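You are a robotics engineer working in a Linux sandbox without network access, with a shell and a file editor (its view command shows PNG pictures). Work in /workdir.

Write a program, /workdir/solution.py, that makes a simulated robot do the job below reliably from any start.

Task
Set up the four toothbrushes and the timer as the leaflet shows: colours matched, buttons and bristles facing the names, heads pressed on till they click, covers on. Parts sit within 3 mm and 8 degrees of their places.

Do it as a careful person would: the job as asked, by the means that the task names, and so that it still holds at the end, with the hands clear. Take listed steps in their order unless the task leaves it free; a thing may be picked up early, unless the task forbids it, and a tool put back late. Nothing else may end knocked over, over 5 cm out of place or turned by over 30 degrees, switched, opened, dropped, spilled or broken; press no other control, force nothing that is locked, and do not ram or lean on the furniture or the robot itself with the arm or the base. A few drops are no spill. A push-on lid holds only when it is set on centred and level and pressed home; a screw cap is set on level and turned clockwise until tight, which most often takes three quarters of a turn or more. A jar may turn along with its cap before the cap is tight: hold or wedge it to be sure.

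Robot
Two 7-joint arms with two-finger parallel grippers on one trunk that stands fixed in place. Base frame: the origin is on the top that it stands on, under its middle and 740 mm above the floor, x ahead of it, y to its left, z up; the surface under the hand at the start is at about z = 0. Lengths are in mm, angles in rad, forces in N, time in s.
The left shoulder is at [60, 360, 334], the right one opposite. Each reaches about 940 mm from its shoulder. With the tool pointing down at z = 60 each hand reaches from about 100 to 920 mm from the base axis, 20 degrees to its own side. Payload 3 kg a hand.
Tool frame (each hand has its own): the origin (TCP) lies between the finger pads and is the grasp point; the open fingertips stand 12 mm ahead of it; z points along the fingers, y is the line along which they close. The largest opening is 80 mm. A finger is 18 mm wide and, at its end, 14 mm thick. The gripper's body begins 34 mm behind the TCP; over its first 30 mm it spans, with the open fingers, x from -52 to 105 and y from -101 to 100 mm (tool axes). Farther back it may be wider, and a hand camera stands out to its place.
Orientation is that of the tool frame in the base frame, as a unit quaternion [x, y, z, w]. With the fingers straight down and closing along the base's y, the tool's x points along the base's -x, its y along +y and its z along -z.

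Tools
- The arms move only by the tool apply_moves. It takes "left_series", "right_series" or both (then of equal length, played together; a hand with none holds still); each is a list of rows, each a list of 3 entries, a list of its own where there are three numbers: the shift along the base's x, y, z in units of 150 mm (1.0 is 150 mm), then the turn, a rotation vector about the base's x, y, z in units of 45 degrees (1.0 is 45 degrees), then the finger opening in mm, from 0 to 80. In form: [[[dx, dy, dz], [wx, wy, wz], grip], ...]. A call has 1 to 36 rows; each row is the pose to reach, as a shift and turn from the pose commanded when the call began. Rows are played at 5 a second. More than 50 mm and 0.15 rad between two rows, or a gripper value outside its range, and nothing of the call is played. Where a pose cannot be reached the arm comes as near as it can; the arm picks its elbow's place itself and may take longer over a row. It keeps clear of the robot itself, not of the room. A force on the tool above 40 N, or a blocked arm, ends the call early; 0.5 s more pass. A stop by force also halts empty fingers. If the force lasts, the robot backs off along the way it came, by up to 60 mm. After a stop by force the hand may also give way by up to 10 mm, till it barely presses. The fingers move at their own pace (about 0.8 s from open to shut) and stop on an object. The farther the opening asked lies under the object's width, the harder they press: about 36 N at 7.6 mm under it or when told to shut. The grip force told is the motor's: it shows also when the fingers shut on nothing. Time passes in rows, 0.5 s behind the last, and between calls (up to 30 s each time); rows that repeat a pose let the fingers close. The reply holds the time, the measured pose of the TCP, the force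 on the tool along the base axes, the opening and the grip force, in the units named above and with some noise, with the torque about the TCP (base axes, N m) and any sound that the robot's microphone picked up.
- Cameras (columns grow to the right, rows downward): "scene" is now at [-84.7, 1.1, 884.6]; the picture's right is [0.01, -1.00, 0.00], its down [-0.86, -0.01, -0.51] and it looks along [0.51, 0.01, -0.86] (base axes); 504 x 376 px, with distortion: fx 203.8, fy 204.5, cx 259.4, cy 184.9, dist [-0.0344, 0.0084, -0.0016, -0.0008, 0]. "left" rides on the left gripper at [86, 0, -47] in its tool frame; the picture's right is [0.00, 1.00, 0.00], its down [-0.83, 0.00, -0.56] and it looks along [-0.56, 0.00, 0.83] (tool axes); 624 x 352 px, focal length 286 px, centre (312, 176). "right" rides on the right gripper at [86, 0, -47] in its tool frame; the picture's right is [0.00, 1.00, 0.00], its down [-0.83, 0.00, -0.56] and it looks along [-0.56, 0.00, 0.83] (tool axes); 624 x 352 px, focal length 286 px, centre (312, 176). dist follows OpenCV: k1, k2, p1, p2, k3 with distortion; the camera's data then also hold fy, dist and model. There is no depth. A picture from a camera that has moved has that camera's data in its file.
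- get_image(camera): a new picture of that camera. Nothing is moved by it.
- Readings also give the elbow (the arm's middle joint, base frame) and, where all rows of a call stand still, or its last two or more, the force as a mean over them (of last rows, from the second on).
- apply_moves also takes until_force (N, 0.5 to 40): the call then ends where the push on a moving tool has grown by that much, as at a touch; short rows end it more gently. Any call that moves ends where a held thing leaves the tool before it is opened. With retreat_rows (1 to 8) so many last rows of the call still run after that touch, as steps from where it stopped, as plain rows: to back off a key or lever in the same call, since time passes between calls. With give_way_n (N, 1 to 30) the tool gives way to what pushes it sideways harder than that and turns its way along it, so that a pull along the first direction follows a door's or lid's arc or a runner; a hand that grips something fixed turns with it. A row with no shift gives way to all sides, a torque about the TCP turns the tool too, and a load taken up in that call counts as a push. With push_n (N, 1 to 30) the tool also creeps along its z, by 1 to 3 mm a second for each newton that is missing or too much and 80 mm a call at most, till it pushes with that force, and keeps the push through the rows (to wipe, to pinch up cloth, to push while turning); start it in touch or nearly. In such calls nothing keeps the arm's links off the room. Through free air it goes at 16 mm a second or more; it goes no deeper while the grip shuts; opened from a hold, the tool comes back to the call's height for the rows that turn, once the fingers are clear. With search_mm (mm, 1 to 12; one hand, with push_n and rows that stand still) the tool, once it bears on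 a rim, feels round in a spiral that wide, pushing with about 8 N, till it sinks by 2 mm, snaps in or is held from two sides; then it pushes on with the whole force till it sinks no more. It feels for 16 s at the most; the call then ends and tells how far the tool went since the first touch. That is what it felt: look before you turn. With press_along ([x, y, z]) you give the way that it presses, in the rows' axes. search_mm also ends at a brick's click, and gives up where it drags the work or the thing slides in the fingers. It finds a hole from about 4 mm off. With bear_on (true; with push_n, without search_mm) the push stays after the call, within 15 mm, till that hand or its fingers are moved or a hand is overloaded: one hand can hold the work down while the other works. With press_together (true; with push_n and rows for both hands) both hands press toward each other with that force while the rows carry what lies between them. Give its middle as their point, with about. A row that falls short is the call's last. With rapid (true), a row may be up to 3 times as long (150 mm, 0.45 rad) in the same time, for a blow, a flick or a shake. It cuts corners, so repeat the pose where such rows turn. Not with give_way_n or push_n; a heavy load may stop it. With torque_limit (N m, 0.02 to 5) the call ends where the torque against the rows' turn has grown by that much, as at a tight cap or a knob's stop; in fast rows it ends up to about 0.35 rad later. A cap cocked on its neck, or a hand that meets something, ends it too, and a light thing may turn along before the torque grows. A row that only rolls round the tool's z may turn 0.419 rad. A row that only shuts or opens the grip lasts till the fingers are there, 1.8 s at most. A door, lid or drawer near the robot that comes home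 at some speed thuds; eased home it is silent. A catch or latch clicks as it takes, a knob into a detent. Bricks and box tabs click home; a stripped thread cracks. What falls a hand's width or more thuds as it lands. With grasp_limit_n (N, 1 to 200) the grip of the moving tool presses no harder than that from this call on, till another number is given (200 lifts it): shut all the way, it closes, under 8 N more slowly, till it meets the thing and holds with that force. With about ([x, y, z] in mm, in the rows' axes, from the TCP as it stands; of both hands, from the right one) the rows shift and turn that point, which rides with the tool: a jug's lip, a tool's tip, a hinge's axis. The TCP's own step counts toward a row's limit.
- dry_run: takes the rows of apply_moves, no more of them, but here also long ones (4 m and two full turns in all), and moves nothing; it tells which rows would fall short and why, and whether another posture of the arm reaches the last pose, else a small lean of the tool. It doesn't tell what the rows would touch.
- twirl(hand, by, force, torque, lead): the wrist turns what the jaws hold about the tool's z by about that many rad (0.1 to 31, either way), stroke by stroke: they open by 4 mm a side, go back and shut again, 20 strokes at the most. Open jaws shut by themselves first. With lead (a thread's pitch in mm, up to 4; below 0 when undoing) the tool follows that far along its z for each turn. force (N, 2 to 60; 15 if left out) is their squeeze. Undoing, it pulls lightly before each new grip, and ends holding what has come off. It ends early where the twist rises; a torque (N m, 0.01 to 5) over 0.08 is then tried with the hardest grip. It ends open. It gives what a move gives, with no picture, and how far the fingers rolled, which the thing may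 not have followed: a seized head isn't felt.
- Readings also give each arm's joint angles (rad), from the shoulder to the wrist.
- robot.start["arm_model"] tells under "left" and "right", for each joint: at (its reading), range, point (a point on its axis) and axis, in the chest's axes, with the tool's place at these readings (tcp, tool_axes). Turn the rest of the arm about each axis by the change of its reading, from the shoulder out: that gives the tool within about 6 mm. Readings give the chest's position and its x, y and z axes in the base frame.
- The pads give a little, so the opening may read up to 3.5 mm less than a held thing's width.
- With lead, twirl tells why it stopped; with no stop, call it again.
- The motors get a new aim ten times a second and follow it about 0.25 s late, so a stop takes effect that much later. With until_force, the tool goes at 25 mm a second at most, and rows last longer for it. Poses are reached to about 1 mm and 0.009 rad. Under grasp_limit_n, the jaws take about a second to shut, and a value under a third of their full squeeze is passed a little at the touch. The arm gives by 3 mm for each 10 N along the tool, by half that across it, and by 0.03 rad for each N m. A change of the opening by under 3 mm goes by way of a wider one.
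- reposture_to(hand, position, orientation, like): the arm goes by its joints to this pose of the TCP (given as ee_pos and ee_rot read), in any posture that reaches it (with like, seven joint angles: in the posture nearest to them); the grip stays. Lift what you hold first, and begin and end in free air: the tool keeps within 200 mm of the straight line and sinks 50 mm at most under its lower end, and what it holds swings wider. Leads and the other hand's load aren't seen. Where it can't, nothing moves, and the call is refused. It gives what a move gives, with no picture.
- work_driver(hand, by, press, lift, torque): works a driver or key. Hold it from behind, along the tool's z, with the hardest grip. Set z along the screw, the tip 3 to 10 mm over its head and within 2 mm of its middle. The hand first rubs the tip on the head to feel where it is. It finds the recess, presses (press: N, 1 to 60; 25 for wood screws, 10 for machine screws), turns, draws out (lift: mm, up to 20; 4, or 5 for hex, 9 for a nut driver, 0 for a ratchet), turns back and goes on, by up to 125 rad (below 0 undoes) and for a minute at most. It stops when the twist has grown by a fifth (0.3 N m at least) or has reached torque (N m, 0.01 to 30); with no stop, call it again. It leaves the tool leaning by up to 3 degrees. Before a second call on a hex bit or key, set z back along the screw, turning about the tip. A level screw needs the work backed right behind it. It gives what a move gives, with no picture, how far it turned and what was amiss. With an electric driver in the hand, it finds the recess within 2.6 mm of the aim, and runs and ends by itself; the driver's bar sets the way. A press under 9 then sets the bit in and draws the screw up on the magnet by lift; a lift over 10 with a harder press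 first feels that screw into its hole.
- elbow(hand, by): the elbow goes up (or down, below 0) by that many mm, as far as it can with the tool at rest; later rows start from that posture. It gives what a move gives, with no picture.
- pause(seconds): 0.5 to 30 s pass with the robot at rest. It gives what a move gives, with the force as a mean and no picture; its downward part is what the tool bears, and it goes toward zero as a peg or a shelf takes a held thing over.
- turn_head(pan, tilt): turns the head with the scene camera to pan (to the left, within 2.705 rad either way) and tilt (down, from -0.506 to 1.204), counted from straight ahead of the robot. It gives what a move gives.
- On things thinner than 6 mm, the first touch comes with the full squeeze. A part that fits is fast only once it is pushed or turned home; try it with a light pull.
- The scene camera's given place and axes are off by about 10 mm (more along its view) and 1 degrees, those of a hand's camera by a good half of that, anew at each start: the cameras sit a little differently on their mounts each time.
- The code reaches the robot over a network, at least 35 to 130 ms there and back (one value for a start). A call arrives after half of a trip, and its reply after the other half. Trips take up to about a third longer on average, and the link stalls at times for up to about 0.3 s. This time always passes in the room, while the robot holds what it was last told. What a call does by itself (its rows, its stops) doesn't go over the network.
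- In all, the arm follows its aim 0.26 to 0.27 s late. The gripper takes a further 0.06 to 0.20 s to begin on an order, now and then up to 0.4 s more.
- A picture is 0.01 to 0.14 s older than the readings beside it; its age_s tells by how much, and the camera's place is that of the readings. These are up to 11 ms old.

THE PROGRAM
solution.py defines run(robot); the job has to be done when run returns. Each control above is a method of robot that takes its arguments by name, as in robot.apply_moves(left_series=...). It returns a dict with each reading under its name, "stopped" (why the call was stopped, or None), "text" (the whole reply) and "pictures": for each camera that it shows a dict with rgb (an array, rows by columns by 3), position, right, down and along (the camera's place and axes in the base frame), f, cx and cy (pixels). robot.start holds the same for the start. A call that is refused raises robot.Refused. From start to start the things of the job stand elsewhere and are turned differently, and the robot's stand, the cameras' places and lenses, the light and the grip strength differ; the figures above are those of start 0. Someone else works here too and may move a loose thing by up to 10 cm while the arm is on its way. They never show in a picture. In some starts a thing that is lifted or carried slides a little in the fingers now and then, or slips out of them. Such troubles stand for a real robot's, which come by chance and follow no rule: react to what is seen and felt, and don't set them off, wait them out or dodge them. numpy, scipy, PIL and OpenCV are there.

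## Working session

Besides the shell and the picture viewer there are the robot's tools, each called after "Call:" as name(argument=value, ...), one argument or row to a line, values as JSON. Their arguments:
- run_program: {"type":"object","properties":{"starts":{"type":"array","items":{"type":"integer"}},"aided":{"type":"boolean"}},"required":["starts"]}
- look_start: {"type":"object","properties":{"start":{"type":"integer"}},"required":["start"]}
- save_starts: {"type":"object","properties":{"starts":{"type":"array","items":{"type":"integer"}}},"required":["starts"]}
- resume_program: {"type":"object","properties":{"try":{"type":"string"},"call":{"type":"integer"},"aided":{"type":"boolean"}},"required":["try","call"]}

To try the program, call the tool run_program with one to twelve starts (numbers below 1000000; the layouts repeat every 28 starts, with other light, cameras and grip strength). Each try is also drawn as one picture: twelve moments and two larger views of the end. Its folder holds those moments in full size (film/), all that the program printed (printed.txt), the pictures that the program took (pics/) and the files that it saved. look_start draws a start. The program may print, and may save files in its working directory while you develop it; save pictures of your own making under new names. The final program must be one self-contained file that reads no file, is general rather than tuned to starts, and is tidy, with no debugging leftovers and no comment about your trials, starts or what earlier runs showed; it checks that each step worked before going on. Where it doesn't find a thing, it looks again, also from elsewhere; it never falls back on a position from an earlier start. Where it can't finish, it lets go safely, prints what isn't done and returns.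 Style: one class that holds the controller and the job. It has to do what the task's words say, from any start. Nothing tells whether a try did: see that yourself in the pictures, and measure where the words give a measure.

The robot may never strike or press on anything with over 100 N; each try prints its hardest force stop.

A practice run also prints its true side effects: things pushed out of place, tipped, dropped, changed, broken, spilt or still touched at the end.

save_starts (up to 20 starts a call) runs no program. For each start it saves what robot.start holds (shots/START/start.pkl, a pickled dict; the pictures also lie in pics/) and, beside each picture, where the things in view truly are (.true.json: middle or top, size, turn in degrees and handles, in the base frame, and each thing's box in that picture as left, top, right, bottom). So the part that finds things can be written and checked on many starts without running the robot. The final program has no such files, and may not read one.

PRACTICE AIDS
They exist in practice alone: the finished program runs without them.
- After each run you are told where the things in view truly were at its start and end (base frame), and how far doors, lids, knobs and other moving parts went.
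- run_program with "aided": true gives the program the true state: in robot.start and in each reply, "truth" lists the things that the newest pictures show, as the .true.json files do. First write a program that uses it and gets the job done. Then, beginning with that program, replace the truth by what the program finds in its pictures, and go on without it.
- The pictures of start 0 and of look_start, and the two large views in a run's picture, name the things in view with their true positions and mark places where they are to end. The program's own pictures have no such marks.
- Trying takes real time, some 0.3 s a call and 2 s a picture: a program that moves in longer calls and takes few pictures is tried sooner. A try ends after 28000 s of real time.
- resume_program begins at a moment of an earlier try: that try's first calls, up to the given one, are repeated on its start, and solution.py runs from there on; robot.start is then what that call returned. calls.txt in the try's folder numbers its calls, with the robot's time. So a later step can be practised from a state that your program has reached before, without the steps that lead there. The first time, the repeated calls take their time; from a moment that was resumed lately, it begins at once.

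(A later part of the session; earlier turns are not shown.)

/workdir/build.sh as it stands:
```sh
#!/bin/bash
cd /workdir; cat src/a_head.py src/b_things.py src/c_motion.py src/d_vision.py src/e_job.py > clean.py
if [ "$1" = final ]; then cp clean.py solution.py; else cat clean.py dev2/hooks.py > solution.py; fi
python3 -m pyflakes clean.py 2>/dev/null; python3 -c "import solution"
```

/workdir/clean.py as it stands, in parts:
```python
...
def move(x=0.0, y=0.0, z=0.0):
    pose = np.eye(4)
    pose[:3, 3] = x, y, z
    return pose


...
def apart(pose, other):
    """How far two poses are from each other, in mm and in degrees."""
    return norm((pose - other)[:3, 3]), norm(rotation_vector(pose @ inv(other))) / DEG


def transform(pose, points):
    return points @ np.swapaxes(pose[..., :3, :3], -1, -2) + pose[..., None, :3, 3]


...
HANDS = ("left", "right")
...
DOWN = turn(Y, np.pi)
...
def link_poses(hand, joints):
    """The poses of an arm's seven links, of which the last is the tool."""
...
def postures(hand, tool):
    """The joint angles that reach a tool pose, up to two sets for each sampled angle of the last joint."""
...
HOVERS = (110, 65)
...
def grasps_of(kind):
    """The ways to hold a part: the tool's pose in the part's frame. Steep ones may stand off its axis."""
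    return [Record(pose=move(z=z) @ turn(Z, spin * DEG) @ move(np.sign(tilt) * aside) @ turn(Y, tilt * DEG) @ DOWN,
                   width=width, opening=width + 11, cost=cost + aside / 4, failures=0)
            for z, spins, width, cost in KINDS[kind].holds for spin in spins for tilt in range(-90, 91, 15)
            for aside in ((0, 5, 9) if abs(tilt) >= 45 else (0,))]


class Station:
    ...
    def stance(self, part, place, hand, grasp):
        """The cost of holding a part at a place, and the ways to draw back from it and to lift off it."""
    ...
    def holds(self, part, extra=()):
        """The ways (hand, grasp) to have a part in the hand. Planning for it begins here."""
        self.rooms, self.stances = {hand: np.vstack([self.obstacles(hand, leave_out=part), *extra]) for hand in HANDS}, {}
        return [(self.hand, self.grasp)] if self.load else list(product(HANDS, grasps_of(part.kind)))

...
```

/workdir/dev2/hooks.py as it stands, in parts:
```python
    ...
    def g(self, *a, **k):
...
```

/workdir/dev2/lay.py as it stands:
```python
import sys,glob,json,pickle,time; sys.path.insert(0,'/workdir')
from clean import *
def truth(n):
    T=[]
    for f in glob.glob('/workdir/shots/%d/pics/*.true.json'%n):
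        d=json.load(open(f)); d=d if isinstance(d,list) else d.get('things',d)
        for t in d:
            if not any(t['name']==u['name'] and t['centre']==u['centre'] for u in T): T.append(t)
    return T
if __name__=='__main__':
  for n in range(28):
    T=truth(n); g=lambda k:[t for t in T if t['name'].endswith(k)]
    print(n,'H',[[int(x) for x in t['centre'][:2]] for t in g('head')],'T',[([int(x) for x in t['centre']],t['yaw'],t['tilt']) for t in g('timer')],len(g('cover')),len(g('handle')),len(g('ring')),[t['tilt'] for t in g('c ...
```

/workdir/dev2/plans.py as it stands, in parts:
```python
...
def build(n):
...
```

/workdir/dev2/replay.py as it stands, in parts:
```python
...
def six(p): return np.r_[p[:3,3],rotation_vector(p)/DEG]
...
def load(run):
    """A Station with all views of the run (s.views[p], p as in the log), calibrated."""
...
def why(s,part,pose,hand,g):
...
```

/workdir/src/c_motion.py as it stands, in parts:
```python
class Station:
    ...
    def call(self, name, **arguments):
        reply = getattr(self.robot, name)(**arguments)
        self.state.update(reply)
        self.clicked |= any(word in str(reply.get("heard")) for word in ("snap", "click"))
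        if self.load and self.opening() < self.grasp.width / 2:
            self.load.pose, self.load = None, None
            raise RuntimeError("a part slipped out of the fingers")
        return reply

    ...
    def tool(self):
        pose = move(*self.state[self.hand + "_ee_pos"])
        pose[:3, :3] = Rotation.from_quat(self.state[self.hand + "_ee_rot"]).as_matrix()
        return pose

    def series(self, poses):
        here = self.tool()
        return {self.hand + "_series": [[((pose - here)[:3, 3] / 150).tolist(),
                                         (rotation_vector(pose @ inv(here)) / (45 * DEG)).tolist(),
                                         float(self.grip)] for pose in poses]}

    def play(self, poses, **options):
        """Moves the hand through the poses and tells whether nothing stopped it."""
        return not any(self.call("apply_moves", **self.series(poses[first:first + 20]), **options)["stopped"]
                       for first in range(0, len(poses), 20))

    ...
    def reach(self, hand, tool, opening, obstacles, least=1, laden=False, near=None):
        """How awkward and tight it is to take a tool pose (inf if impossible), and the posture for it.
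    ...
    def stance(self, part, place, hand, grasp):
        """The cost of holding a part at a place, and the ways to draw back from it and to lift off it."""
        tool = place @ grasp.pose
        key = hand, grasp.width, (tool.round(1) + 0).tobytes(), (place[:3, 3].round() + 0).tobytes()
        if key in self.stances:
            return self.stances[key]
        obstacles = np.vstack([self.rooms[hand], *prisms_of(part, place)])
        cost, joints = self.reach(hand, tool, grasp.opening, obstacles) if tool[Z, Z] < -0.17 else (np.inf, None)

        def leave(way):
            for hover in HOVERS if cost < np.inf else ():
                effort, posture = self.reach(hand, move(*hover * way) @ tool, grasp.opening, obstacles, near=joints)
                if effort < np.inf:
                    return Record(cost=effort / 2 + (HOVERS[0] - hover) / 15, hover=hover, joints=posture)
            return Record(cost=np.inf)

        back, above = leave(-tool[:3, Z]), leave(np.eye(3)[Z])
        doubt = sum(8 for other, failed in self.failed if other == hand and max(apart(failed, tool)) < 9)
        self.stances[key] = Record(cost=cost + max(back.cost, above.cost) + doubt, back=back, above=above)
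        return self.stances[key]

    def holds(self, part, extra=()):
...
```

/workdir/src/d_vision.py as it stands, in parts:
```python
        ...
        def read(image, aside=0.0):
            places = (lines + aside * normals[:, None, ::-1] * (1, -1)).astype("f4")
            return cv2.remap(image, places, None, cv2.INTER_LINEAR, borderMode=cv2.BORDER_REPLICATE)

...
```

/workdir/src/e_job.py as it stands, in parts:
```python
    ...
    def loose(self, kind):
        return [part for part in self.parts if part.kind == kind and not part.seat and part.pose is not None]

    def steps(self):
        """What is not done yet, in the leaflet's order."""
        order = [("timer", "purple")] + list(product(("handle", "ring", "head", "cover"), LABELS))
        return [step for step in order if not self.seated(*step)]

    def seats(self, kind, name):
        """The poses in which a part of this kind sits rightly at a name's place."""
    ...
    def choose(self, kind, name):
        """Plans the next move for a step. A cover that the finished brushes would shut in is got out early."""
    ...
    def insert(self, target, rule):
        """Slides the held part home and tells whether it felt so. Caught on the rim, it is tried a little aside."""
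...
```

```bash
cd /workdir; cat dev2/hooks.py dev2/drops.py dev2/replay.py dev2/plans.py; cat pl sm dr lg
```

```text
# ---- development hooks
import pickle as _pickle, time as _time, traceback as _tb
np.set_printoptions(suppress=True, precision=1, linewidth=200)
_LOG = []; _REC = []; _TRUTH = {}
def _log(*a): _LOG.append(' '.join(str(x) for x in a))
def _six(p): return 'None' if p is None else '[%s]' % ' '.join('%.1f' % x for x in np.r_[p[:3, 3], rotation_vector(p) / DEG])
def _nm(t): return t.kind + ':' + str(t.colour)
def _wrap(name, after=None, before=None):
    f = getattr(Station, name)
    def g(self, *a, **k):
        ctx = before(self, *a, **k) if before else None
        try: r = f(self, *a, **k)
        except RuntimeError as e:
            if name == 'call': _call(self, dict(self.state), None, *a, **k); _log('  #%d slip' % self.n, self.state['text'][-200:].replace('\n', ' | '))
            if name in ('advance', 'start_up', 'take_stock', 'finish'): _log('!!', name, e)
            raise
        except Exception as e:
            if name == 'call': _log('  refused', a, str(e)[:80], k.get('like') and np.round(k['like'], 2).tolist())
            raise
        if after: after(self, r, ctx, *a, **k)
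        return r
    setattr(Station, name, g)
def _call(self, r, ctx, name, **k):
    self.n = getattr(self, 'n', 0) + 1
    _REC.append((name, k, _slim(r)))
    if name == 'get_image': self.pic = getattr(self, 'pic', 0) + 1
    if r.get('stopped') or r.get('heard'): _log('  #%d' % self.n, name, 'stopped', str(r.get('stopped'))[:90], 'heard', r.get('heard'), 'z', r.get(self.hand + '_ee_pos'), 'F', r.get(self.hand + '_wrist_force'), 'open', r.get(self.hand + '_opening'))
    if name == 'dry_run' and 'short' in r['text']: _log('  dry', r['text'][:140])
    if r.get('truth'): self.truth = r['truth']
def _slim(r): return {k: ({c: {a: b for a, b in p.items() if a != 'rgb'} for c, p in v.items()} if k == 'pictures' and v else v) for k, v in r.items()}
def _true(self, t):
    if t.pose is None or t.kind not in KINDS or not getattr(self, 'truth', None): return ''
    c = (t.pose @ move(0, -2 * (t.kind == 'head'), KINDS[t.kind].length / 2))[:3, 3]
    e = [x for x in self.truth if x['name'].endswith(t.kind) and 'centre' in x]
    if not e: return ''
    e = min(e, key=lambda x: norm(c - x['centre']))
    return 'TRUE d%s yaw %s' % (c - e['centre'], e.get('yaw')) + (' tilt %s' % e['tilt'] if e.get('tilt') else '')
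_wrap('call', _call)
_fit = Station.fit
def _f(self, thing, *a, **k):
    p = thing.pose; r = _fit(self, thing, *a, **k); self.fits = getattr(self, 'fits', [])[-20:] + [(r, p, thing.pose)]; return r
Station.fit = _f
def _best(self, n0): return max(self.fits[-n0:], key=lambda x: x[0])[0]
def _rb(self, part, views, free=0): self.fits = []; return part.pose
_wrap('refine', lambda s, r, c, part, views, free=0: _log('  #%d p%d refine' % (s.n, s.pic), _nm(part), 'T', 'sup %.2f' % max(x[0] for x in s.fits), _six(part.pose), 'moved %.1f' % apart(c, part.pose)[0], _true(s, part)), _rb)
_wrap('measure_hold', lambda s, r, c, v: _log('  #%d p%d hold' % (s.n, s.pic), 'sup %.2f' % s.fits[-1][0], 'fit', _six(inv(s.fits[-1][1]) @ s.fits[-1][2]), 'used %.1f %.1f' % apart(s.fits[-1][1], s.load.pose), 'open', s.opening(), _true(s, s.load)))
_wrap('aim', lambda s, r, c, plan: _log('  aim sup %.2f' % s.fits[-1][0], 'moved', (s.fits[-1][2] - s.fits[-1][1])[:2, 3].round(2), _six(r)))
_wrap('choose', lambda s, r, c, *a: _log('  plan', (r.hand, r.name, round(r.cost, 1), _six(r.grasp.pose @ DOWN)), r.part.kind, '%.1fs' % (_time.time() - c)), lambda *a: _time.time())
_wrap('advance', None, lambda s: _log('STEP', *(s.steps() or [('end', 'end')])[0], '#%d t=%.0f' % (s.n, s.state['t'])))
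for _m in ('start_up', 'take_stock', 'finish'): _wrap(_m)
_wrap('insert', lambda s, r, c, target, rule: _log('  insert', r, 'calls', s.n - c, 'click', s.clicked, 'err', _six(inv(target) @ s.tool() @ inv(s.grasp.pose))), lambda s, *a: s.n)
_wrap('calibrate', lambda s, r, c, v: _log('cal', r, _six(s.stand.pose), *[_six(inv(MOUNT) @ m) for m in s.mounts.values()]))
_wrap('find_part', lambda s, r, c, part, v: _log('  find', _nm(part), r, _six(part.pose), part.pose is not None and '%.2f' % s.evidence(part, [part.pose], v)[0]))
_wrap('route', lambda s, r, c, a, b, cl: _time.time() - c > 3 and _log('  route', len(r), '%.1fs' % (_time.time() - c)), lambda *a: _time.time())
_wrap('travel', lambda s, r, c, goal: abs(s.joints(s.hand) - goal).max() > .5 and _log('  #%d posture off' % s.n, (s.joints(s.hand) - goal).round(2)))
_run = run
def run(robot):
    t = _time.time()
    try: _run(robot)
    except Exception: _log(_tb.format_exc()); print(_tb.format_exc()[-120:])
    finally:
        open('log.txt', 'w').write('\n'.join(_LOG) + '\n'); _pickle.dump((_slim(robot.start), _REC), open('rec.pkl', 'wb')); print('real', round(_time.time() - t))

# ---- simulated drops
def _drop(self, phase):
    if not hasattr(self, 'drops'):
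        rng = np.random.default_rng(int(abs(self.robot.start['left_ee_pos'][0] * 10 + self.robot.start['pictures']['scene']['position'][1] * 100)))
        self.drops = {k: rng.choice(['low', 'lift', 'way', 'over'], p=[.2, .3, .25, .25]) for k in rng.choice(list(KINDS), 3, replace=False, p=[.14, .2, .2, .23, .23])}
        self.skip = {k: 0 if k == 'timer' else rng.integers(3) for k in KINDS}
    if self.load and self.drops.get(self.load.kind) == phase and sum(p.kind == self.load.kind and bool(p.seat) for p in self.parts) >= self.skip[self.load.kind]:
        del self.drops[self.load.kind]; _log('DROP', _nm(self.load), phase, self.tool()[:3, 3])
        for g in (self.opening() + 8, 0): r = self.robot.apply_moves(**{self.hand + '_series': [[[0, 0, 0], [0, 0, 0], g]] * 3})
        self.call('pause', seconds=.5)
_glide = Station.glide
def _g(self, goal, *a, **k):
    if self.load and not getattr(self, 'lifted', 0):
        self.lifted = 1
        if getattr(self, 'drops', None) is None: _drop(self, '')
        if self.drops.get(self.load.kind) == 'low': _glide(self, move(z=25) @ self.tool()); _drop(self, 'low')
        r = _glide(self, goal, *a, **k); _drop(self, 'lift'); return r
    if not self.load: self.lifted = 0
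    return _glide(self, goal, *a, **k)
Station.glide = _g
_leg = Station.leg
def _l(self, a, b):
    if self.load and self.drops.get(self.load.kind) == 'way' and norm(a[:6] - b[:6]) > .3: _leg(self, a, (a + b) / 2); _drop(self, 'way'); a = (a + b) / 2
    return _leg(self, a, b)
Station.leg = _l
_wrap('insert', None, lambda s, *a: _drop(s, 'over'))
"""Replays a recorded try offline; keeps every view and the things' poses at that time."""
import sys,glob,pickle,os,copy,time; sys.path.insert(0,'/workdir')
import numpy as np
from PIL import Image, ImageDraw
import clean as M
from clean import *
np.set_printoptions(suppress=True,precision=2,linewidth=170)
def six(p): return np.r_[p[:3,3],rotation_vector(p)/DEG]
def pics(run): return [f for f in sorted(glob.glob(run+'/pics/*.png'),key=lambda f:int(os.path.basename(f).split('_')[0])) if 'scene' not in f and '/000_' not in f]
def load(run):
    """A Station with all views of the run (s.views[p], p as in the log), calibrated."""
    run=run if '/' in run else glob.glob('/workdir/runs/'+run)[0]
    start,rec=pickle.load(open(run+'/rec.pkl','rb'))[:2]; s=Station(Record(start=start)); s.views=[None]; fs=pics(run); s.rec=rec
    for n,(name,k,r) in enumerate(rec,1):
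        s.state.update(r)
        if name=='get_image':
            s.hand=k['camera']; f=fs[len(s.views)-1]
            s.views.append(Lazy(s,f,r['pictures'][s.hand],dict(s.state),s.hand,n,r.get('truth')))
    for v in s.views[1:19]: v.get()
    line=[l for l in open(run+'/log.txt') if l.startswith('cal')][0]; P=[np.array(x.split(']')[0].split(),float) for x in line.split('[')[1:]]
    f='/tmp/cal_'+os.path.basename(run)
    if os.path.exists(f): s.mounts,s.stand.pose=pickle.load(open(f,'rb'))
    else:
        s.stand.pose=twist(per_radian(P[0])); s.mounts={h:MOUNT@twist(per_radian(p)) for h,p in zip(HANDS,P[1:])}; s.calibrate([v.get() for v in s.views[1:19]]); pickle.dump((s.mounts,s.stand.pose),open(f,'wb'))
    s.log=open(run+'/log.txt').read().splitlines()
    return s
class Lazy:
    def __init__(z,s,f,pic,state,hand,n,truth): z.__dict__.update(locals()); z.v=None
    def get(z):
        if z.v is None:
            z.s.state,z.s.hand=z.state,z.hand; z.v=z.s.new_view(dict(z.pic,rgb=np.array(Image.open(z.f).convert('RGB'))))
        return z.v
def overlay(s,view,things,c=None,half=60,sc=4,edges=None,lines=True):
    cv,sh=s.render(view,things)
    if c is None: c=s.project(view,inv(s.camera(view))@things[-1].pose,np.array([[0,0,KINDS[things[-1].kind].length/2]]))[0]
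    x0,y0=int(c[0])-half,int(c[1])-half
    im=Image.fromarray(view.image.astype('u1')).crop((x0,y0,x0+2*half,y0+2*half)).resize((int(2*half*sc),)*2,Image.BICUBIC); dr=ImageDraw.Draw(im)
    for p in sh if lines else []:
        q=(p.pixels-[x0,y0]+.5)*sc
        if abs(q).max()<1e4: dr.line([tuple(a) for a in np.r_[q,q[:1]]],fill=(255,255,0))
    for e in edges if edges is not None else []:
        q=(e[3:5]-[x0,y0]+.5)*sc
        if e[7]>.1: dr.ellipse([*(q-1),*(q+1)],fill=(255,0,0) if e[7]>.4 else (0,0,255))
    return im.rotate(180)
def sheet(ims,cols,f='/tmp/a.png'):
    w=max(i.width for i in ims);h=max(i.height for i in ims); o=Image.new('RGB',(w*cols,h*((len(ims)+cols-1)//cols)))
    for k,i in enumerate(ims): o.paste(i,(w*(k%cols),h*(k//cols)))
    o.save(f)
if __name__=='__main__':
    run=glob.glob('/workdir/runs/'+sys.argv[1])[0]; fs=pics(run); sc=float(sys.argv[2]); box=eval(os.environ.get('BOX','(0,0,624,352)'))
    ims=[Image.open(fs[int(p)-1]).rotate(180).crop(box) for p in sys.argv[4:]]; ims=[i.resize((int(i.width*sc),int(i.height*sc)),Image.BICUBIC) for i in ims]
    for i,p in zip(ims,sys.argv[4:]): ImageDraw.Draw(i).text((3,3),p,fill=(255,255,0))
    sheet(ims,int(sys.argv[3]))
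def setup(run):
    s=load(run); f='/tmp/set_'+run
    if os.path.exists(f):
        for t,(p,b) in zip(s.things,pickle.load(open(f,'rb'))): t.pose,t.bulk=p,b
    else:
        v=[x.get() for x in s.views[1:11]]; s.find_room(v); s.find_trays(v); s.inspect=lambda p:True; s.find_parts(v); pickle.dump([(t.pose,t.bulk) for t in s.things],open(f,'wb'))
    return s
def why(s,part,pose,hand,g):
    rooms=s.obstacles(hand,leave_out=part); ob=np.vstack([rooms,*prisms_of(part,pose)]); names=['foot','mast','cam','base','base','col','col']+['table','shelf']+['should']+['idle']*4
    for t in s.things:
        if t.pose is not None and t is not part and t is not s.load: names+=[t.kind]*len(t.bulk)
    names+=['self']*9; tool=pose@g.pose
    for k,goal in enumerate((tool, tool @ move(z=-65), move(z=65) @ tool)):
        c,j=s.reach(hand,goal,g.opening,ob)
        if not len(postures(hand,goal)): return 'noik%d'%k
        if c==np.inf: return '%s%d'%(names[s.gaps([goal] if j is None else link_poses(hand,j),g.opening,ob).argmin()],k)
    return 'ok'
from lay import *
from replay import why,six
from collections import Counter
def build(n):
    T=truth(n); g=lambda k:[t for t in T if t['name'].endswith(k)]
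    s=Station(Record(start={h+'_joint angles':READY for h in HANDS})); s.hand='left'
    P=lambda t,L:move(*t['centre'])@turn(Z,t['yaw']*DEG)@turn(X,t['tilt']*DEG)@move(z=-L/2)
    s.stand.pose=P(g('stand')[0],30)
    H=sorted(g('head'),key=lambda t:-t['centre'][1]); s.trays[1].pose=P(H[0],88)@move(84)
    hs=g('handle'); s.trays[0].pose=move(*np.mean([t['centre'][:2] for t in hs],0))@turn(Z,hs[0]['yaw']*DEG)@move(0,-45)
    for tray,fx in zip(s.trays,(HANDLE_TRAY,HEAD_TRAY)): tray.bulk[5:]=[(move(x,y),r,r,0,h,r) for x,y,r,h in fx]
    K=lambda k:[p for p in s.parts if p.kind==k]
    for p in K('handle'): p.pose=P(g(p.colour+' toothbrush handle')[0],148)
    for p,x in zip(K('ring'),ROW): p.pose=s.trays[0].pose@move(x,-45,10)
    for p,x in zip(K('head'),ROW): p.pose=s.trays[1].pose@move(x,0,4)
    for p,t in zip(K('cover'),g('cover')): p.pose=P(t,30)
    if g('timer'): s.parts[0].pose=P(g('timer')[0],94)
    if n==1: s.parts[0].pose=move(261.5,-324,21)@turn(Z,-25*DEG)@turn(Y,97*DEG)@move(z=-47)@turn(Z,.1)
    W=pickle.load(open('/workdir/dev2/walls.pkl','rb'))[n]; L=W[0][1,3]
    s.walls[0].pose=move(y=L); s.walls[1].pose=move(y=L-1290)@turn(Z,np.pi); s.walls[2].pose=move(690)@turn(Z,-np.pi/2); s.leaflet.pose=W[3]
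    return s
if __name__=='__main__':
  for n in map(int,sys.argv[1:]):
    s=build(n); out=[]; t0=time.time()
    for kind,name in s.steps():
        for k in range(5):
            parts=[p for p in s.loose(kind) if p.colour in(name,'white','aqua')]
            if not parts: break
            try: plan=s.choose(kind,name); part=plan.part
            except RuntimeError:
                part=parts[0]
                out.append('\n  FAIL %s %s %s'%(kind,name,six(part.pose)[:3].round())+' / '.join(','.join('%s:%d'%x for x in Counter(why(s,part,pose,h,g) for g in grasps_of(kind) if (pose@g.pose)[Z,Z]<-.6).most_common(4)) for pose in (part.pose,s.seats(kind,name)[0]) for h in HANDS)+'\n'); part.pose,part.seat=s.seats(kind,name)[0],name; break
            s.hand=plan.hand; part.pose,part.seat=plan.target,plan.name; out+=[part.kind[:2]+('%s%.0f'%(plan.hand[0],plan.cost))+('' if plan.name else '>')]*int(plan.cost>14 or not plan.name)
            if plan.name: break
    if out: print(n,' '.join(out),'%.0fs'%(time.time()-t0),flush=True)
#!/bin/bash
cd /workdir/dev2; a=(); b=(); k=0; for n in "$@"; do if ((k++%2)); then a+=($n); else b+=($n); fi; done
timeout 570 python3 plans.py "${a[@]}" > /tmp/p0.txt 2>&1 & timeout 570 python3 plans.py "${b[@]}" > /tmp/p1.txt 2>&1; wait; cat /tmp/p1.txt /tmp/p0.txt | grep -v '^ *[0-9]*s$' | cut -c1-260
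#!/usr/bin/env python3
"""sm run : one line per step"""
import sys,re,glob
for run in sorted(sum([glob.glob('/workdir/runs/'+a) for a in sys.argv[1:]],[])):
    print('==',run.split('/')[-1]); row=None
    for l in open(run+'/log.txt'):
        w=l.split()
        if not w: continue
        if w[0]=='STEP':
            if row: print(row)
            row='%s %s %s'%(w[1],w[2][0],w[3])
        elif row is None: continue
        elif w[0]=='plan': row+=' P'+(re.sub(r"np.float64|[(')]|,|\[.*\]",'',' '.join(w[1:-1])).replace('left','L').replace('right','R').replace(' ','')[:12])
        elif 'refine' in w[2:3] and w[1]!='p18':
            m=re.search(r'TRUE d\[(.*?)\] yaw (\S+)',l); row+=' r%s'%w[6][1:]
            if m:
                d=max(abs(float(x)) for x in m[1].split())
                if d>1.3: row+='(%.0f)'%d
        elif 'hold' in w[2:3]:
            m=re.search(r'TRUE d\[(.*?)\]',l); u=re.search(r'used (\S+) (\S+)',l); row+=' h%s'%w[4][1:]+('u'+u[1] if float(u[1]) else '')
            if m:
                d=max(abs(float(x)) for x in m[1].split())
                if d>1.3: row+='(%.0f)'%d
        elif w[0]=='aim': row+=' a'+w[2][1:]
        elif w[0]=='insert': row+=' I%s%s%s z%s'%(w[3],w[1][0],'c'*(w[5]=='True'),w[9])
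        elif w[0]=='!!': row+=' !!'+' '.join(w[2:])
        elif w[0]=='find': row+=' F'+w[1][:2]
    print(row[:400] if row else None)
#!/usr/bin/env python3
"""dr runglob : what follows each drop, in short"""
import sys,re,glob
for run in sorted(sum([glob.glob('/workdir/runs/'+a) for a in sys.argv[1:]],[])):
    print('==',run.split('/')[-1]); on=0; last=''; row=''
    for l in open(run+'/log.txt'):
        l=re.sub(r'-?0\.0\b','0',l.strip().replace('np.float64','')); w=l.split()
        if not w: continue
        if w[0]=='DROP' or 'slip' in w[1:2] and not on: on=1; print(row+'\n'*bool(row)+' '.join(w[:3]),end=' '); row=''
        if not on: continue
        t=''
        if w[0]=='find': t='F:%s%s'%(w[1][:2],w[2][0])
        elif w[2:3]==['refine']:
            m=re.search(r'\[(.*?)\].*?(TRUE d\[(.*?)\] yaw \S+( tilt \d+)?|$)',l); d=max(abs(float(x)) for x in m[3].split()) if m[3] else 0
            t='%s:r%s'%(w[1],w[6][1:])+('(%.0f)'%d if d>1.5 else '')+(m[4] or '').replace(' tilt ','t')
        elif w[0]=='plan': t='P'+re.sub(r"[(')]|,|\[.*\]",'',' '.join(w[1:-2])).replace('left','L').replace('right','R').replace(' ','')[:11]
        elif w[0]=='!!': t='!!'+' '.join(w[-3:])
        elif w[0]=='insert':
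            t='I'+w[1][0]
            if w[1]=='True': on=0
        if t and len(row)<330: row+=' '+t
    print(row)
#!/bin/bash
# lg run from to : short log
sed -n "${2:-1},${3:-\$}p" /workdir/runs/$1/log.txt | sed 's/apply_moves stopped stopped in row/row/; s/the force on the tool changed by as much as was asked; the *//; s/ heard None//; s/np.float64//; s/ (\(left\|right\) hand)://; s/-\?0\.0\b/0/g' | grep -v 'posture off' | cut -c1-${W:-170}
```

```bash
cd /workdir; ls runs | tail -22; grep -n "leant\|stopped" runs/021*start30*/log.txt | grep -v "as much as was asked" | cut -c1-260; grep -n "leant" runs/021*start30*/calls.txt runs/022*384*/calls.txt | cut -c1-400 | head; cat dev2/calls.py
```

```text
020_start18
020_start19
020_start22
020_start3
021_start119
021_start148
021_start177
021_start206
021_start235
021_start30
021_start42
021_start57
021_start60
021_start89
022_start265
022_start295
022_start324
022_start353
022_start384
022_start413
022_start443
022_start472
225:  #762 apply_moves stopped stopped in row 1 (right hand): the arm was blocked (forearm on something outside); the com heard None z [430.3, -136.6, 58.8] F [-0.2, 0.6, -0.1] open 27.6
import sys,pickle,glob,numpy as np; sys.path.insert(0,'/workdir')
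from clean import *
np.set_printoptions(suppress=True,precision=2,linewidth=200)
st,rec=pickle.load(open('/workdir/runs/'+sys.argv[1]+'/rec.pkl','rb'))
for n in range(int(sys.argv[2]),int(sys.argv[3])+1):
    name,k,r=rec[n-1]
    if name in('pause','get_image','dry_run'): continue
    h=k.get('hand') or [x for x in HANDS if x+'_series' in k][0]
    rows=k.get(h+'_series')
    extra=[l for l in r['text'].split('\n') if not l.startswith(('t:','left_','right_','chest','head ','truth'))]
    print(n,name[:5],h[0],rows and (np.array(rows[-1][0])*150).round(1),r[h+'_ee_pos'],np.array(r[h+'_joint angles']),'F%.0f'%norm(r[h+'_wrist_force']),' '.join(extra)[:int(sys.argv[4]) if len(sys.argv)>4 else 130])
```

```bash
cd /workdir; python3 dev2/calls.py 021_start30 750 770 300; ./lg 021_start30 220 232
```

```text
752 repos r None [426.6, -139.9, 199.9] [ 0.64 -0.14 -0.1   2.62 -0.02  0.67 -1.81] F1 
753 repos r None [426.6, -140.2, 133.9] [ 0.64  0.03 -0.09  2.64  0.    0.46 -1.82] F1 
754 apply r [0. 0. 0.] [426.6, -140.1, 134.1] [ 0.63  0.04 -0.09  2.64  0.01  0.47 -1.83] F1 right joints allow a turn about the tool's z of: [3.84, -1.745]
758 apply r [  0.    0.1 -65.1] [426.8, -140.0, 69.1] [ 0.61  0.24 -0.06  2.62  0.05  0.28 -1.86] F1 right joints allow a turn about the tool's z of: [4.712, -2.618]
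761 apply r [  0.2   0.4 -14.9] [429.2, -137.8, 57.7] [ 0.61  0.28 -0.05  2.61  0.06  0.24 -1.87] F1 right joints allow a turn about the tool's z of: [4.712, -2.618] the right forearm leant on something, up to 33 N hardest press of base, trunk or arm so far: 33 N
762 apply r [-2.7 -2.1 -3.7] [430.3, -136.6, 58.8] [ 0.61  0.28 -0.05  2.61  0.06  0.24 -1.86] F1 right joints allow a turn about the tool's z of: [4.712, -2.618] the right forearm leant on something, up to 45 N hardest press of base, trunk or arm so far: 45 N stops so far: 1 stopped in row 1 (right hand): the arm was blocked (forearm on something outside); the commanded pose is now the measured
763 apply r [0. 0. 0.] [430.1, -136.6, 58.9] [ 0.61  0.28 -0.05  2.62  0.06  0.23 -1.87] F1 right joints allow a turn about the tool's z of: [4.712, -2.618] the right forearm leant on something, up to 12 N hardest press of base, trunk or arm so far: 45 N stops so far: 1
764 apply r [ 0.  0. 65.] [429.2, -137.8, 122.8] [ 0.61  0.07 -0.07  2.64  0.01  0.41 -1.83] F1 right joints allow a turn about the tool's z of: [3.84, -1.745] the right forearm leant on something, up to 11 N hardest press of base, trunk or arm so far: 45 N stops so far: 1
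765 repos r None [445.2, -255.8, 220.5] [ 0.3  -0.17 -0.03  2.54 -0.03  0.97 -1.  ] F1 hardest press of base, trunk or arm so far: 45 N stops so far: 1
766 repos r None [385.4, -373.9, 334.5] [-0.05 -0.42  0.05  2.45 -0.06  1.52 -0.17] F1 hardest press of base, trunk or arm so far: 45 N stops so far: 1
769 repos r None [357.9, -355.0, 305.9] [-0.42 -0.89  0.39  2.85  0.41  1.14  1.77] F1 hardest press of base, trunk or arm so far: 45 N stops so far: 1
  #751 p140 refine cover:aqua True sup 0.55 [327.5 -81.8 186.0 0 0 163.8] moved 0.8 TRUE d[ 0.5  0.2 -0. ] yaw 164.0
STEP cover pink #751 t=1019
  plan ('right', 'pink', (3.2), '[0 0 24.0 0 0 90]') cover 0.9s
  #757 p141 refine cover:aqua True sup 0.64 [426.6 -140 0 0 0 45.1] moved 0 TRUE d[-0.4 -0.   0. ] yaw 45.0
  #760 p142 refine cover:aqua True sup 0.65 [426.5 -139.9 0 0 0 45.4] moved 0.2 TRUE d[-0.5  0.1  0. ] yaw 45.0
  #762 row 1 the arm was blocked (forearm on something outside); the com z [430.3, -136.6, 58.8] F [-0.2, 0.6, -0.1] open 27.6
!! advance the hand did not get to its place
STEP cover pink #798 t=1094
  plan ('right', 'pink', (4.7), '[0 0 24.0 11.8 -11.8 89.4]') cover 1.5s
  #806 p153 refine cover:aqua True sup 0.71 [426.2 -139.7 0 0 0 44.6] moved 0.3 TRUE d[-0.8  0.3  0. ] yaw 45.0
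  #810 p154 refine cover:aqua True sup 0.66 [426.2 -139.6 0 0 0 44.7] moved 0.1 TRUE d[-0.8  0.4  0. ] yaw 45.0
  #824 p156 hold sup 0.60 fit [0 -0.1 0.4 -1.0 0.1 0] used 0 0 open 16.5 TRUE d[-0.7 -0.7 -1.1] yaw 164.0
  aim sup 0.72 moved [-0.  -0.1] [272.8 -66.4 186.0 0 0 163.9]
```

```bash
cd /workdir; cat > /tmp/t.py <<'E'
import sys; sys.path.insert(0,'/workdir'); from clean import *
np.set_printoptions(suppress=True,precision=1,linewidth=170)
import pickle
for run,n,top in (('021_start30',762,(327.5,-81.8,216)),):
    st,rec=pickle.load(open('/workdir/runs/%s/rec.pkl'%run,'rb'))
    j=np.array(rec[n-1][2]['right_joint angles']); L=link_poses('right',j)
    for k in (3,4,5,6): print(k,transform(inv(L[k]),np.array([top],float)), L[k][:3,3])
    print(L[4])
E
python3 /tmp/t.py; grep -n "ARM_SPHERES" -A4 runs/021_start30/*.py 2>/dev/null | head -8; ls runs/021_start30; grep -n "blocked" runs/022_start384/log.txt | cut -c1-200
```

```text
3 [[-102.4   96.4  437.8]] [ 198.3 -269.3  615.6]
4 [[-14.   97.4  53.8]] [ 350.3 -180.4  264.5]
5 [[-26.3  97.4  49.1]] [ 350.3 -180.4  264.5]
6 [[-111.1   30.9 -157.9]] [ 430.4 -136.5   58.9]
[[  -0.9   -0.5    0.2  350.3]
 [  -0.5    0.9    0.1 -180.4]
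 [  -0.3    0.    -1.   264.5]
 [   0.     0.     0.     1. ]]
100:ARM_SPHERES = [[(30, 0, 250, 75), (82, -40, 316, 68), (82, 40, 316, 68)],
101-               [(-50, 0, 60, 72), (-82, 0, 125, 70), (-82, 0, 195, 72)],
102-               [(0, side * y, z, 62) for side in (-1, 1) for y, z in ((50, -120), (60, -55), (70, 0))],
103-               [(-30, 0, 0, 65), (-88, 0, -15, 60), (-88, 0, 40, 56)]]
104-HAND_SPHERES = ([(0, y, -55, 23) for y in np.linspace(-82, 82, 11)]
--
439:        groups = [(link, np.array(group)) for link, group in zip(links[::-1], [spheres, *ARM_SPHERES[::-1]])]
440-        centres = np.concatenate([transform(link, group[:, :3]) for link, group in groups], -2)
calls.txt
film
film.png
log.txt
pics
printed.txt
rec.pkl
solution.py
257:  #980 apply_moves stopped stopped in row 1 (right hand): the arm was blocked (forearm on something outside); the com heard None z [416.1, -206.9, 59.4] F [-0.2, -0.3, 0.2] open 30.6
```

```bash
cd /workdir; cat > /tmp/t.py <<'E'
import sys; sys.path.insert(0,'/workdir'); from clean import *
np.set_printoptions(suppress=True,precision=2,linewidth=170)
import pickle
for run,n in (('021_start30',762),('022_start384',980)):
    st,rec=pickle.load(open('/workdir/runs/%s/rec.pkl'%run,'rb'))
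    for m in range(n-12,n+1):
        name,k,r=rec[m-1]
        if name in('reposture_to','apply_moves'): print(m,name[:5],k.get('like') and np.array(k['like']),np.array(r['right_joint angles']),r['right_ee_pos'],r['right_elbow'])
E
python3 /tmp/t.py
```

```text
752 repos [ 0.56 -0.14 -0.02  2.62 -0.    0.66 -1.82] [ 0.64 -0.14 -0.1   2.62 -0.02  0.67 -1.81] [426.6, -139.9, 199.9] [94.9, -343.6, 658.4]
753 repos [ 0.48  0.03  0.06  2.64 -0.    0.47 -1.82] [ 0.64  0.03 -0.09  2.64  0.    0.46 -1.82] [426.6, -140.2, 133.9] [140.9, -310.3, 646.6]
754 apply None [ 0.63  0.04 -0.09  2.64  0.01  0.47 -1.83] [426.6, -140.1, 134.1] [140.9, -310.3, 646.6]
758 apply None [ 0.61  0.24 -0.06  2.62  0.05  0.28 -1.86] [426.8, -140.0, 69.1] [187.5, -273.9, 622.4]
761 apply None [ 0.61  0.28 -0.05  2.61  0.06  0.24 -1.87] [429.2, -137.8, 57.7] [199.6, -267.5, 611.9]
762 apply None [ 0.61  0.28 -0.05  2.61  0.06  0.24 -1.86] [430.3, -136.6, 58.8] [198.3, -269.8, 616.0]
968 apply None [ 0.69 -0.7  -0.01  2.75  0.01  1.1  -1.67] [311.9, -153.9, 320.2] [-46.6, -447.8, 625.4]
971 repos [ 0.24 -0.08  0.17  2.79  0.03  0.43 -2.76] [ 0.26 -0.08  0.15  2.79  0.03  0.43 -2.76] [410.7, -209.5, 134.2] [113.3, -336.3, 657.1]
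972 apply None [ 0.26 -0.08  0.15  2.79  0.02  0.43 -2.75] [410.6, -209.4, 134.4] [113.3, -336.3, 657.1]
976 apply None [ 0.27  0.16  0.12  2.77 -0.1   0.21 -2.65] [409.6, -209.1, 67.4] [185.9, -318.0, 633.6]
977 apply None [ 0.25  0.16  0.14  2.77 -0.07  0.21 -2.67] [410.4, -209.0, 69.0] [184.4, -318.5, 632.4]
980 apply None [ 0.28  0.2   0.1   2.75 -0.13  0.18 -2.63] [416.1, -206.9, 59.4] [196.2, -313.4, 625.7]
```

```bash
cd /workdir; cat > /tmp/t.py <<'E'
import sys,glob; sys.path.insert(0,'/workdir'); from clean import *
np.set_printoptions(suppress=True,precision=2,linewidth=170)
import pickle
def pose(r,h):
    p=move(*r[h+'_ee_pos']); p[:3,:3]=Rotation.from_quat(r[h+'_ee_rot']).as_matrix(); return p
E=[]
for run in sorted(glob.glob('/workdir/runs/021_*')):
    st,rec=pickle.load(open(run+'/rec.pkl','rb')); like=None
    for m,(name,k,r) in enumerate(rec,1):
        if name=='reposture_to': like=np.array(k['like']); h=k['hand']; j0=np.array(r[h+'_joint angles']); last=None
        elif name=='apply_moves' and like is not None:
            j=np.array(r[h+'_joint angles']); P=postures(h,pose(r,h))
            if not len(P): continue
            a=P[norm(P-like,axis=1).argmin()]
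            La,Lj=link_poses(h,a),link_poses(h,j)
            e=max(norm(transform(La[4]-Lj[4],np.array([[0,100.,0],[0,-100,0]])),axis=1))
            E.append((e,run[-8:],m,a,j,like))
e=np.array([x[0] for x in E]); print(len(e),np.percentile(e,[50,75,90,95,99,100]))
seen=set()
for x in sorted(E,key=lambda x:-x[0]):
    key=(x[1],x[5].tobytes())
    if key in seen: continue
    seen.add(key); print('%.0f'%x[0],*x[1:])
    if len(seen)>14: break
print([ (round(x[0]),x[2]) for x in E if x[1]=='_start30' and 750<x[2]<765])
E
python3 /tmp/t.py
```

```text
4189 [ 1.7   2.66  4.14  5.38  8.98 50.5 ]
51 start148 337 [ 2.64 -0.57 -1.57  2.43 -0.81  1.4  -0.06] [ 1.16  0.   -0.12  2.49 -0.35  1.11 -0.44] [ 1.18 -0.19 -0.15  2.48 -0.36  1.29 -0.49]
28 _start30 422 [-0.47 -0.39  0.6   2.99  0.59  0.77  0.29] [ 0.02 -0.34  0.03  3.01  0.29  0.68  0.5 ] [-0.04 -0.24  0.01  2.93  0.26  0.67  0.45]
19 start119 380 [ 2.55  0.06 -1.57  2.63 -0.02  0.25 -2.87] [ 0.99  0.   -0.04  2.62 -0.21  0.26 -2.73] [ 1.03 -0.14 -0.07  2.55 -0.15  0.48 -2.8 ]
18 _start42 828 [ 0.74 -0.16 -0.98  2.99 -0.66  1.06 -0.06] [-0.51 -0.1   0.34  3.   -0.48  0.97 -0.2 ] [-0.53  0.07  0.42  2.86 -0.49  0.98 -0.1 ]
16 _start60 340 [ 1.03  0.28  0.15  2.36  0.09  0.25 -0.34] [ 0.84  0.29  0.32  2.37 -0.08  0.25 -0.21] [ 1.03  0.04  0.15  2.33  0.11  0.52 -0.34]
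16 _start57 563 [ 1.21  0.07 -1.56  2.9  -0.04  0.48 -3.46] [ 0.06  0.   -0.47  2.9  -0.21  0.49 -3.35] [ 0.02 -0.32 -0.41  2.79 -0.24  0.92 -3.23]
15 _start42 334 [ 0.58 -0.36 -0.48  2.99 -0.24  0.75  0.17] [ 0.34 -0.33 -0.2   2.99 -0.08  0.74  0.06] [ 0.36 -0.23 -0.21  2.9  -0.07  0.72  0.05]
14 start206 357 [ 0.67  0.26  0.03  2.77 -0.09  0.37 -0.02] [ 0.87  0.26 -0.13  2.77  0.05  0.37 -0.13] [ 0.7  -0.06  0.03  2.71 -0.03  0.75 -0.06]
12 _start30 398 [ 1.29  0.24 -0.18  2.27  0.08  0.9  -3.15] [ 0.87  0.24  0.24  2.27 -0.05  0.9  -3.06] [ 1.23  0.04 -0.13  2.2   0.02  1.16 -3.11]
12 _start30 761 [ 0.47  0.28  0.06  2.61 -0.06  0.24 -1.78] [ 0.61  0.28 -0.05  2.61  0.06  0.24 -1.87] [ 0.48  0.03  0.06  2.64 -0.    0.47 -1.82]
11 start148 281 [ 1.43  0.22 -0.08  2.32  0.04  0.85  0.05] [ 1.08  0.23  0.27  2.32 -0.07  0.85  0.13] [ 1.39  0.03 -0.05  2.25  0.05  1.12  0.13]
10 start235 905 [ 0.75  0.75  0.62  2.08  0.31  0.14 -1.35] [ 0.71  0.77  0.65  2.09  0.21  0.13 -1.28] [ 0.55  0.55  0.76  2.21  0.33  0.24 -1.35]
10 _start30 313 [ 2.15 -0.5  -0.76  2.71 -0.42  0.84  0.68] [ 2.02 -0.45 -0.62  2.72 -0.33  0.81  0.61] [ 2.15 -0.46 -0.74  2.69 -0.41  0.84  0.68]
9 start235 697 [ 2.23 -0.23 -0.87  2.58 -0.27  0.48  0.02] [ 2.07 -0.2  -0.7   2.58 -0.18  0.47 -0.06] [ 2.16 -0.35 -0.76  2.47 -0.31  0.69  0.05]
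9 _start42 837 [0.58 0.39 0.18 2.54 0.13 0.99 0.13] [0.4  0.41 0.34 2.55 0.04 0.98 0.2 ] [0.51 0.05 0.25 2.59 0.17 1.28 0.13]
[(1, 754), (11, 758), (12, 761), (11, 762), (12, 763), (1, 764)]
```

```bash
cd /workdir; python3 - <<'E'
import re
p='src/c_motion.py'; s=open(p).read()
old=s[s.index("        def leave(way):"):s.index("        return self.stances[key]\n\n    def holds")]
new='''        def leave(way):
            for hover in HOVERS if cost < np.inf else ():
                effort, posture = self.reach(hand, move(*hover * way) @ tool, grasp.opening, obstacles, near=joints)
                if effort < np.inf:
                    arrival, _ = self.reach(hand, tool, grasp.opening, obstacles, near=posture)
                    return Record(cost=arrival + effort / 2 + (HOVERS[0] - hover) / 15, hover=hover, joints=posture)
            return Record(cost=np.inf)

        back, above = leave(-tool[:3, Z]), leave(np.eye(3)[Z])
        doubt = sum(8 for other, failed in self.failed if other == hand and max(apart(failed, tool)) < 9)
        self.stances[key] = Record(cost=max(back.cost, above.cost) + doubt, back=back, above=above)
'''
s=s.replace(old,new)
s=s.replace('''        self.state.update(reply)
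''','''        self.state.update(reply, stopped=reply["stopped"] or "leant on" in reply["text"])
''')
s=s.replace('''        return not any(self.call("apply_moves", **self.series(poses[first:first + 20]), **options)["stopped"]
                       for first in range(0, len(poses), 20))''','''        return not any(self.call("apply_moves", **self.series(poses[first:first + 20]), **options)["stopped"]
                       for first in range(0, len(poses), 20))''')
s=s.replace('''        self.state.update(reply, stopped=reply["stopped"] or "leant on" in reply["text"])
''','''        reply["stopped"] = reply["stopped"] or "leant on" in reply["text"]
        self.state.update(reply)
''')
open(p,'w').write(s)
E
./build.sh; (time ./pl $(seq 0 27)) 2>&1
```

```text
2 hel15 53s
14 cor19 cor19> 46s
16 cor15 36s
18 col9> her4> 40s
20 col9> 40s
1 cor17> til22> tir18 69s
3 col22 43s
5 col5> 46s
9 her4> her21 43s
11 her2> col15 43s
13 her3> col15 48s
15 her14 40s
17 hel19 39s
19 her23 38s

real	9m30.032s
user	18m3.003s
sys	0m45.044s
```

```bash
cd /workdir; cat > dev2/pl2.py <<'E'
from plans import *
n=int(sys.argv[1]); s=build(n); print('stand',six(s.stand.pose),'tray',six(s.trays[1].pose))
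for kind,name in s.steps():
    if kind in('timer','handle','ring'):
        part=[p for p in s.loose(kind) if p.colour in(name,'white','aqua')]
        if part: part[0].pose,part[0].seat=s.seats(kind,name)[0],name
        else: s.parts[0].seat=name
        continue
    if kind=='cover': break
    for k in range(3):
        plan=s.choose(kind,name); part=plan.part
        print(kind,name,plan.hand,plan.name,'%.1f'%plan.cost,six(part.pose),six(plan.grasp.pose@DOWN),six(plan.target))
        if not plan.name and part.kind=='head':
            s.holds(part)
            for h in HANDS: print('   ',h,[Counter(why(s,part,pose,h,g) for g in grasps_of(kind) if g.cost<12 and (pose@g.pose)[Z,Z]<-.2).most_common(4) for pose in (part.pose,s.seats(kind,name)[0])], [ (six(g.pose@DOWN).round().tolist(),round(s.stance(part,part.pose,h,g).cost),round(s.stance(part,s.seats(kind,name)[0],h,g).cost)) for g in grasps_of(kind) if g.cost<12 and s.stance(part,part.pose,h,g).cost+s.stance(part,s.seats(kind,name)[0],h,g).cost<np.inf][:5])
        s.hand=plan.hand; part.pose,part.seat=plan.target,plan.name
        if plan.name: break
E
cd dev2; python3 pl2.py 11 > /tmp/1 2>&1 & python3 pl2.py 13 > /tmp/2 2>&1; wait; cat /tmp/1 /tmp/2 | cut -c1-330
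```

```text
stand [255. 134.   0.   0.   0. 180.] tray [ 355. -285.    0.    0.    0.  -90.]
head blue left blue 3.1 [ 355. -201.    4.    0.    0.  -90.] [ 0.  0. 70.  0. -0. 90.] [367.  123.5 134.    0.    0.  180. ]
head pink right pink 3.0 [ 355. -257.    4.    0.    0.  -90.] [  0.     0.    70.   -11.77 -11.77 -89.44] [311.  123.5 134.    0.    0.  180. ]
head green right green 2.4 [ 355. -313.    4.    0.    0.  -90.] [  0.     0.    70.   -11.77 -11.77 -89.44] [199.  123.5 134.    0.    0.  180. ]
head orange right None 2.5 [ 355. -369.    4.    0.    0.  -90.] [  0.     0.    70.   -11.77 -11.77 -89.44] [290. -90.   0.   0.   0. -30.]
    left [[('noik0', 22), ('tray0', 6), ('col0', 5), ('should0', 4)], [('noik0', 24), ('ok', 22)]] []
    right [[('noik0', 16), ('ok', 15), ('tray0', 8), ('wall1', 3)], [('should0', 23), ('noik0', 12), ('ok', 11)]] []
head orange right orange 1.8 [290. -90.   0.   0.   0. -30.] [  0.   0.  70.  -0.  -0. -90.] [143.  123.5 134.    0.    0.  180. ]
stand [ 236. -114.    0.   -0.   -0. -163.] tray [ 355. -385.    0.    0.    0.  -90.]
head blue right blue 2.8 [ 355. -469.    4.    0.    0.  -90.] [  0.     0.    70.   -11.77  11.77  89.44] [ 346.18  -91.3   134.     -0.     -0.   -163.  ]
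head pink right pink 3.5 [ 355. -301.    4.    0.    0.  -90.] [  0.     0.    70.   -11.77  11.77  89.44] [ 292.62 -107.67  134.     -0.     -0.   -163.  ]
head green left green 6.6 [ 355. -357.    4.    0.    0.  -90.] [ 0.  0. 70.  0. -0. 90.] [ 185.52 -140.41  134.     -0.     -0.   -163.  ]
head orange right None 2.9 [ 355. -413.    4.    0.    0.  -90.] [  0.     0.    70.   -11.77 -11.77 -89.44] [ 350. -210.    0.   -0.   -0. -120.]
    left [[('noik0', 31), ('should0', 6), ('base0', 4), ('tray0', 3)], [('should0', 19), ('noik0', 18), ('ok', 9)]] []
    right [[('ok', 15), ('noik0', 14), ('tray0', 9), ('wall1', 3)], [('noik0', 24), ('mast1', 12), ('mast0', 6), ('ok', 4)]] []
head orange left orange 4.3 [ 350. -210.    0.   -0.   -0. -120.] [ 0.  0. 70.  0. -0. 90.] [ 131.96 -156.79  134.     -0.     -0.   -163.  ]
```

```bash
cd /workdir; grep -h -c "" /dev/null; grep "plan (.*None" runs/01[6-9]*/log.txt runs/02*/log.txt | cut -c1-150 | sed 's/np.float64//'; ./sm '021_start235' | grep head | cut -c1-200; cat dev2/lay.py | head -30
```

```text
0
runs/017_start0/log.txt:  plan ('right', None, (4.4), '[0.0 0.0 70.0 -23.5 -23.5 -87.8]') 0.7s
runs/020_start1/log.txt:  plan ('left', None, (18.8), '[0.0 9.0 38.0 -69.3 -69.3 -69.3]') timer 45.5s
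runs/020_start18/log.txt:  plan ('left', None, (8.1), '[0.0 0.0 24.0 23.5 -0.0 178.5]') cover 6.6s
runs/021_start177/log.txt:  plan ('right', None, (3.7), '[0.0 0.0 70.0 -11.8 11.8 89.4]') head 4.0s
runs/021_start30/log.txt:  plan ('left', None, (19.9), '[-8.7 -2.3 119.0 63.5 8.4 -153.3]') handle 24.3s
runs/021_start30/log.txt:  plan ('right', None, (3.5), '[0.0 0.0 70.0 -11.8 11.8 89.4]') head 5.0s
runs/021_start42/log.txt:  plan ('right', None, (21.6), '[9.0 0.0 31.0 0.0 45.0 0.0]') cover 3.0s
runs/021_start57/log.txt:  plan ('left', None, (14.5), '[0.0 0.0 31.0 23.5 -0.0 178.5]') cover 1.0s
runs/021_start57/log.txt:  plan ('left', None, (23.8), '[0.0 5.0 18.0 -58.1 -58.1 -75.7]') timer 28.5s
runs/021_start89/log.txt:  plan ('left', None, (5.4), '[0.0 0.0 24.0 0.0 15.0 0.0]') cover 8.0s
runs/022_start265/log.txt:  plan ('right', None, (2.9), '[0.0 0.0 70.0 -11.8 -11.8 -89.4]') head 4.5s
runs/022_start265/log.txt:  plan ('right', None, (3.9), '[0.6 0.1 25.1 -4.9 0.3 179.7]') cover 2.5s
runs/022_start265/log.txt:  plan ('left', None, (1.3), '[-0.4 0.1 22.6 1.4 -0.4 179.9]') cover 4.1s
runs/022_start265/log.txt:  plan ('left', None, (1.2), '[-0.4 0.0 23.0 -1.3 0.5 -179.6]') cover 3.3s
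runs/022_start353/log.txt:  plan ('right', None, (16.4), '[0.0 9.0 38.0 -69.3 -69.3 -69.3]') timer 18.5s
runs/022_start353/log.txt:  plan ('right', None, (1.4), '[-0.1 -1.0 66.1 -3.2 2.9 90.3]') head 1.3s
runs/022_start353/log.txt:  plan ('left', None, (1.7), '[0.2 0.2 70.0 14.4 14.7 -88.9]') head 1.5s
runs/022_start384/log.txt:  plan ('left', None, (9.2), '[0.0 0.0 24.0 -11.8 -11.8 -89.4]') cover 2.1s
runs/022_start413/log.txt:  plan ('left', None, (1.3), '[-0.2 -0.7 86.9 1.7 1.5 -134.9]') timer 17.7s
runs/022_start413/log.txt:  plan ('left', None, (1.3), '[-0.4 -0.1 87.2 2.4 -0.5 -165.0]') timer 15.2s
runs/022_start413/log.txt:  plan ('left', None, (2.5), '[-0.1 -0.6 86.9 2.0 0.5 -149.5]') timer 17.5s
runs/022_start443/log.txt:  plan ('left', None, (3.0), '[0.0 0.0 24.0 -0.0 -0.0 -90.0]') cover 1.2s
head b #527 PLblue3.4head r.54 r.51 h.55u3.7(3) a.47 h.57u1.5(4) a.49 I7Tc z-3.9 r.61
head p #567 PRpink3.4head r.54 r.54 h.51 a.58 h.52 a.70 I7Tc z0.1 r.63
head g #612 PRgreen3.4hea r.53(439) r.55(439) h.59(112) a.46 h.61(112) a.67 I7Tc z0.1 r.77(112)
head o #656 PRorange4.8he r.54(495) r.55(495) h.51(168) a.64 h.53u1.6(169) a.70 I7Tc z-1.2 r.71(168)
import sys,glob,json,pickle,time; sys.path.insert(0,'/workdir')
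from clean import *
def truth(n):
    T=[]
    for f in glob.glob('/workdir/shots/%d/pics/*.true.json'%n):
        d=json.load(open(f)); d=d if isinstance(d,list) else d.get('things',d)
        for t in d:
            if not any(t['name']==u['name'] and t['centre']==u['centre'] for u in T): T.append(t)
    return T
if __name__=='__main__':
  for n in range(28):
    T=truth(n); g=lambda k:[t for t in T if t['name'].endswith(k)]
    print(n,'H',[[int(x) for x in t['centre'][:2]] for t in g('head')],'T',[([int(x) for x in t['centre']],t['yaw'],t['tilt']) for t in g('timer')],len(g('cover')),len(g('handle')),len(g('ring')),[t['tilt'] for t in g('cover')+g('handle')+g('ring') if t['tilt']])
```

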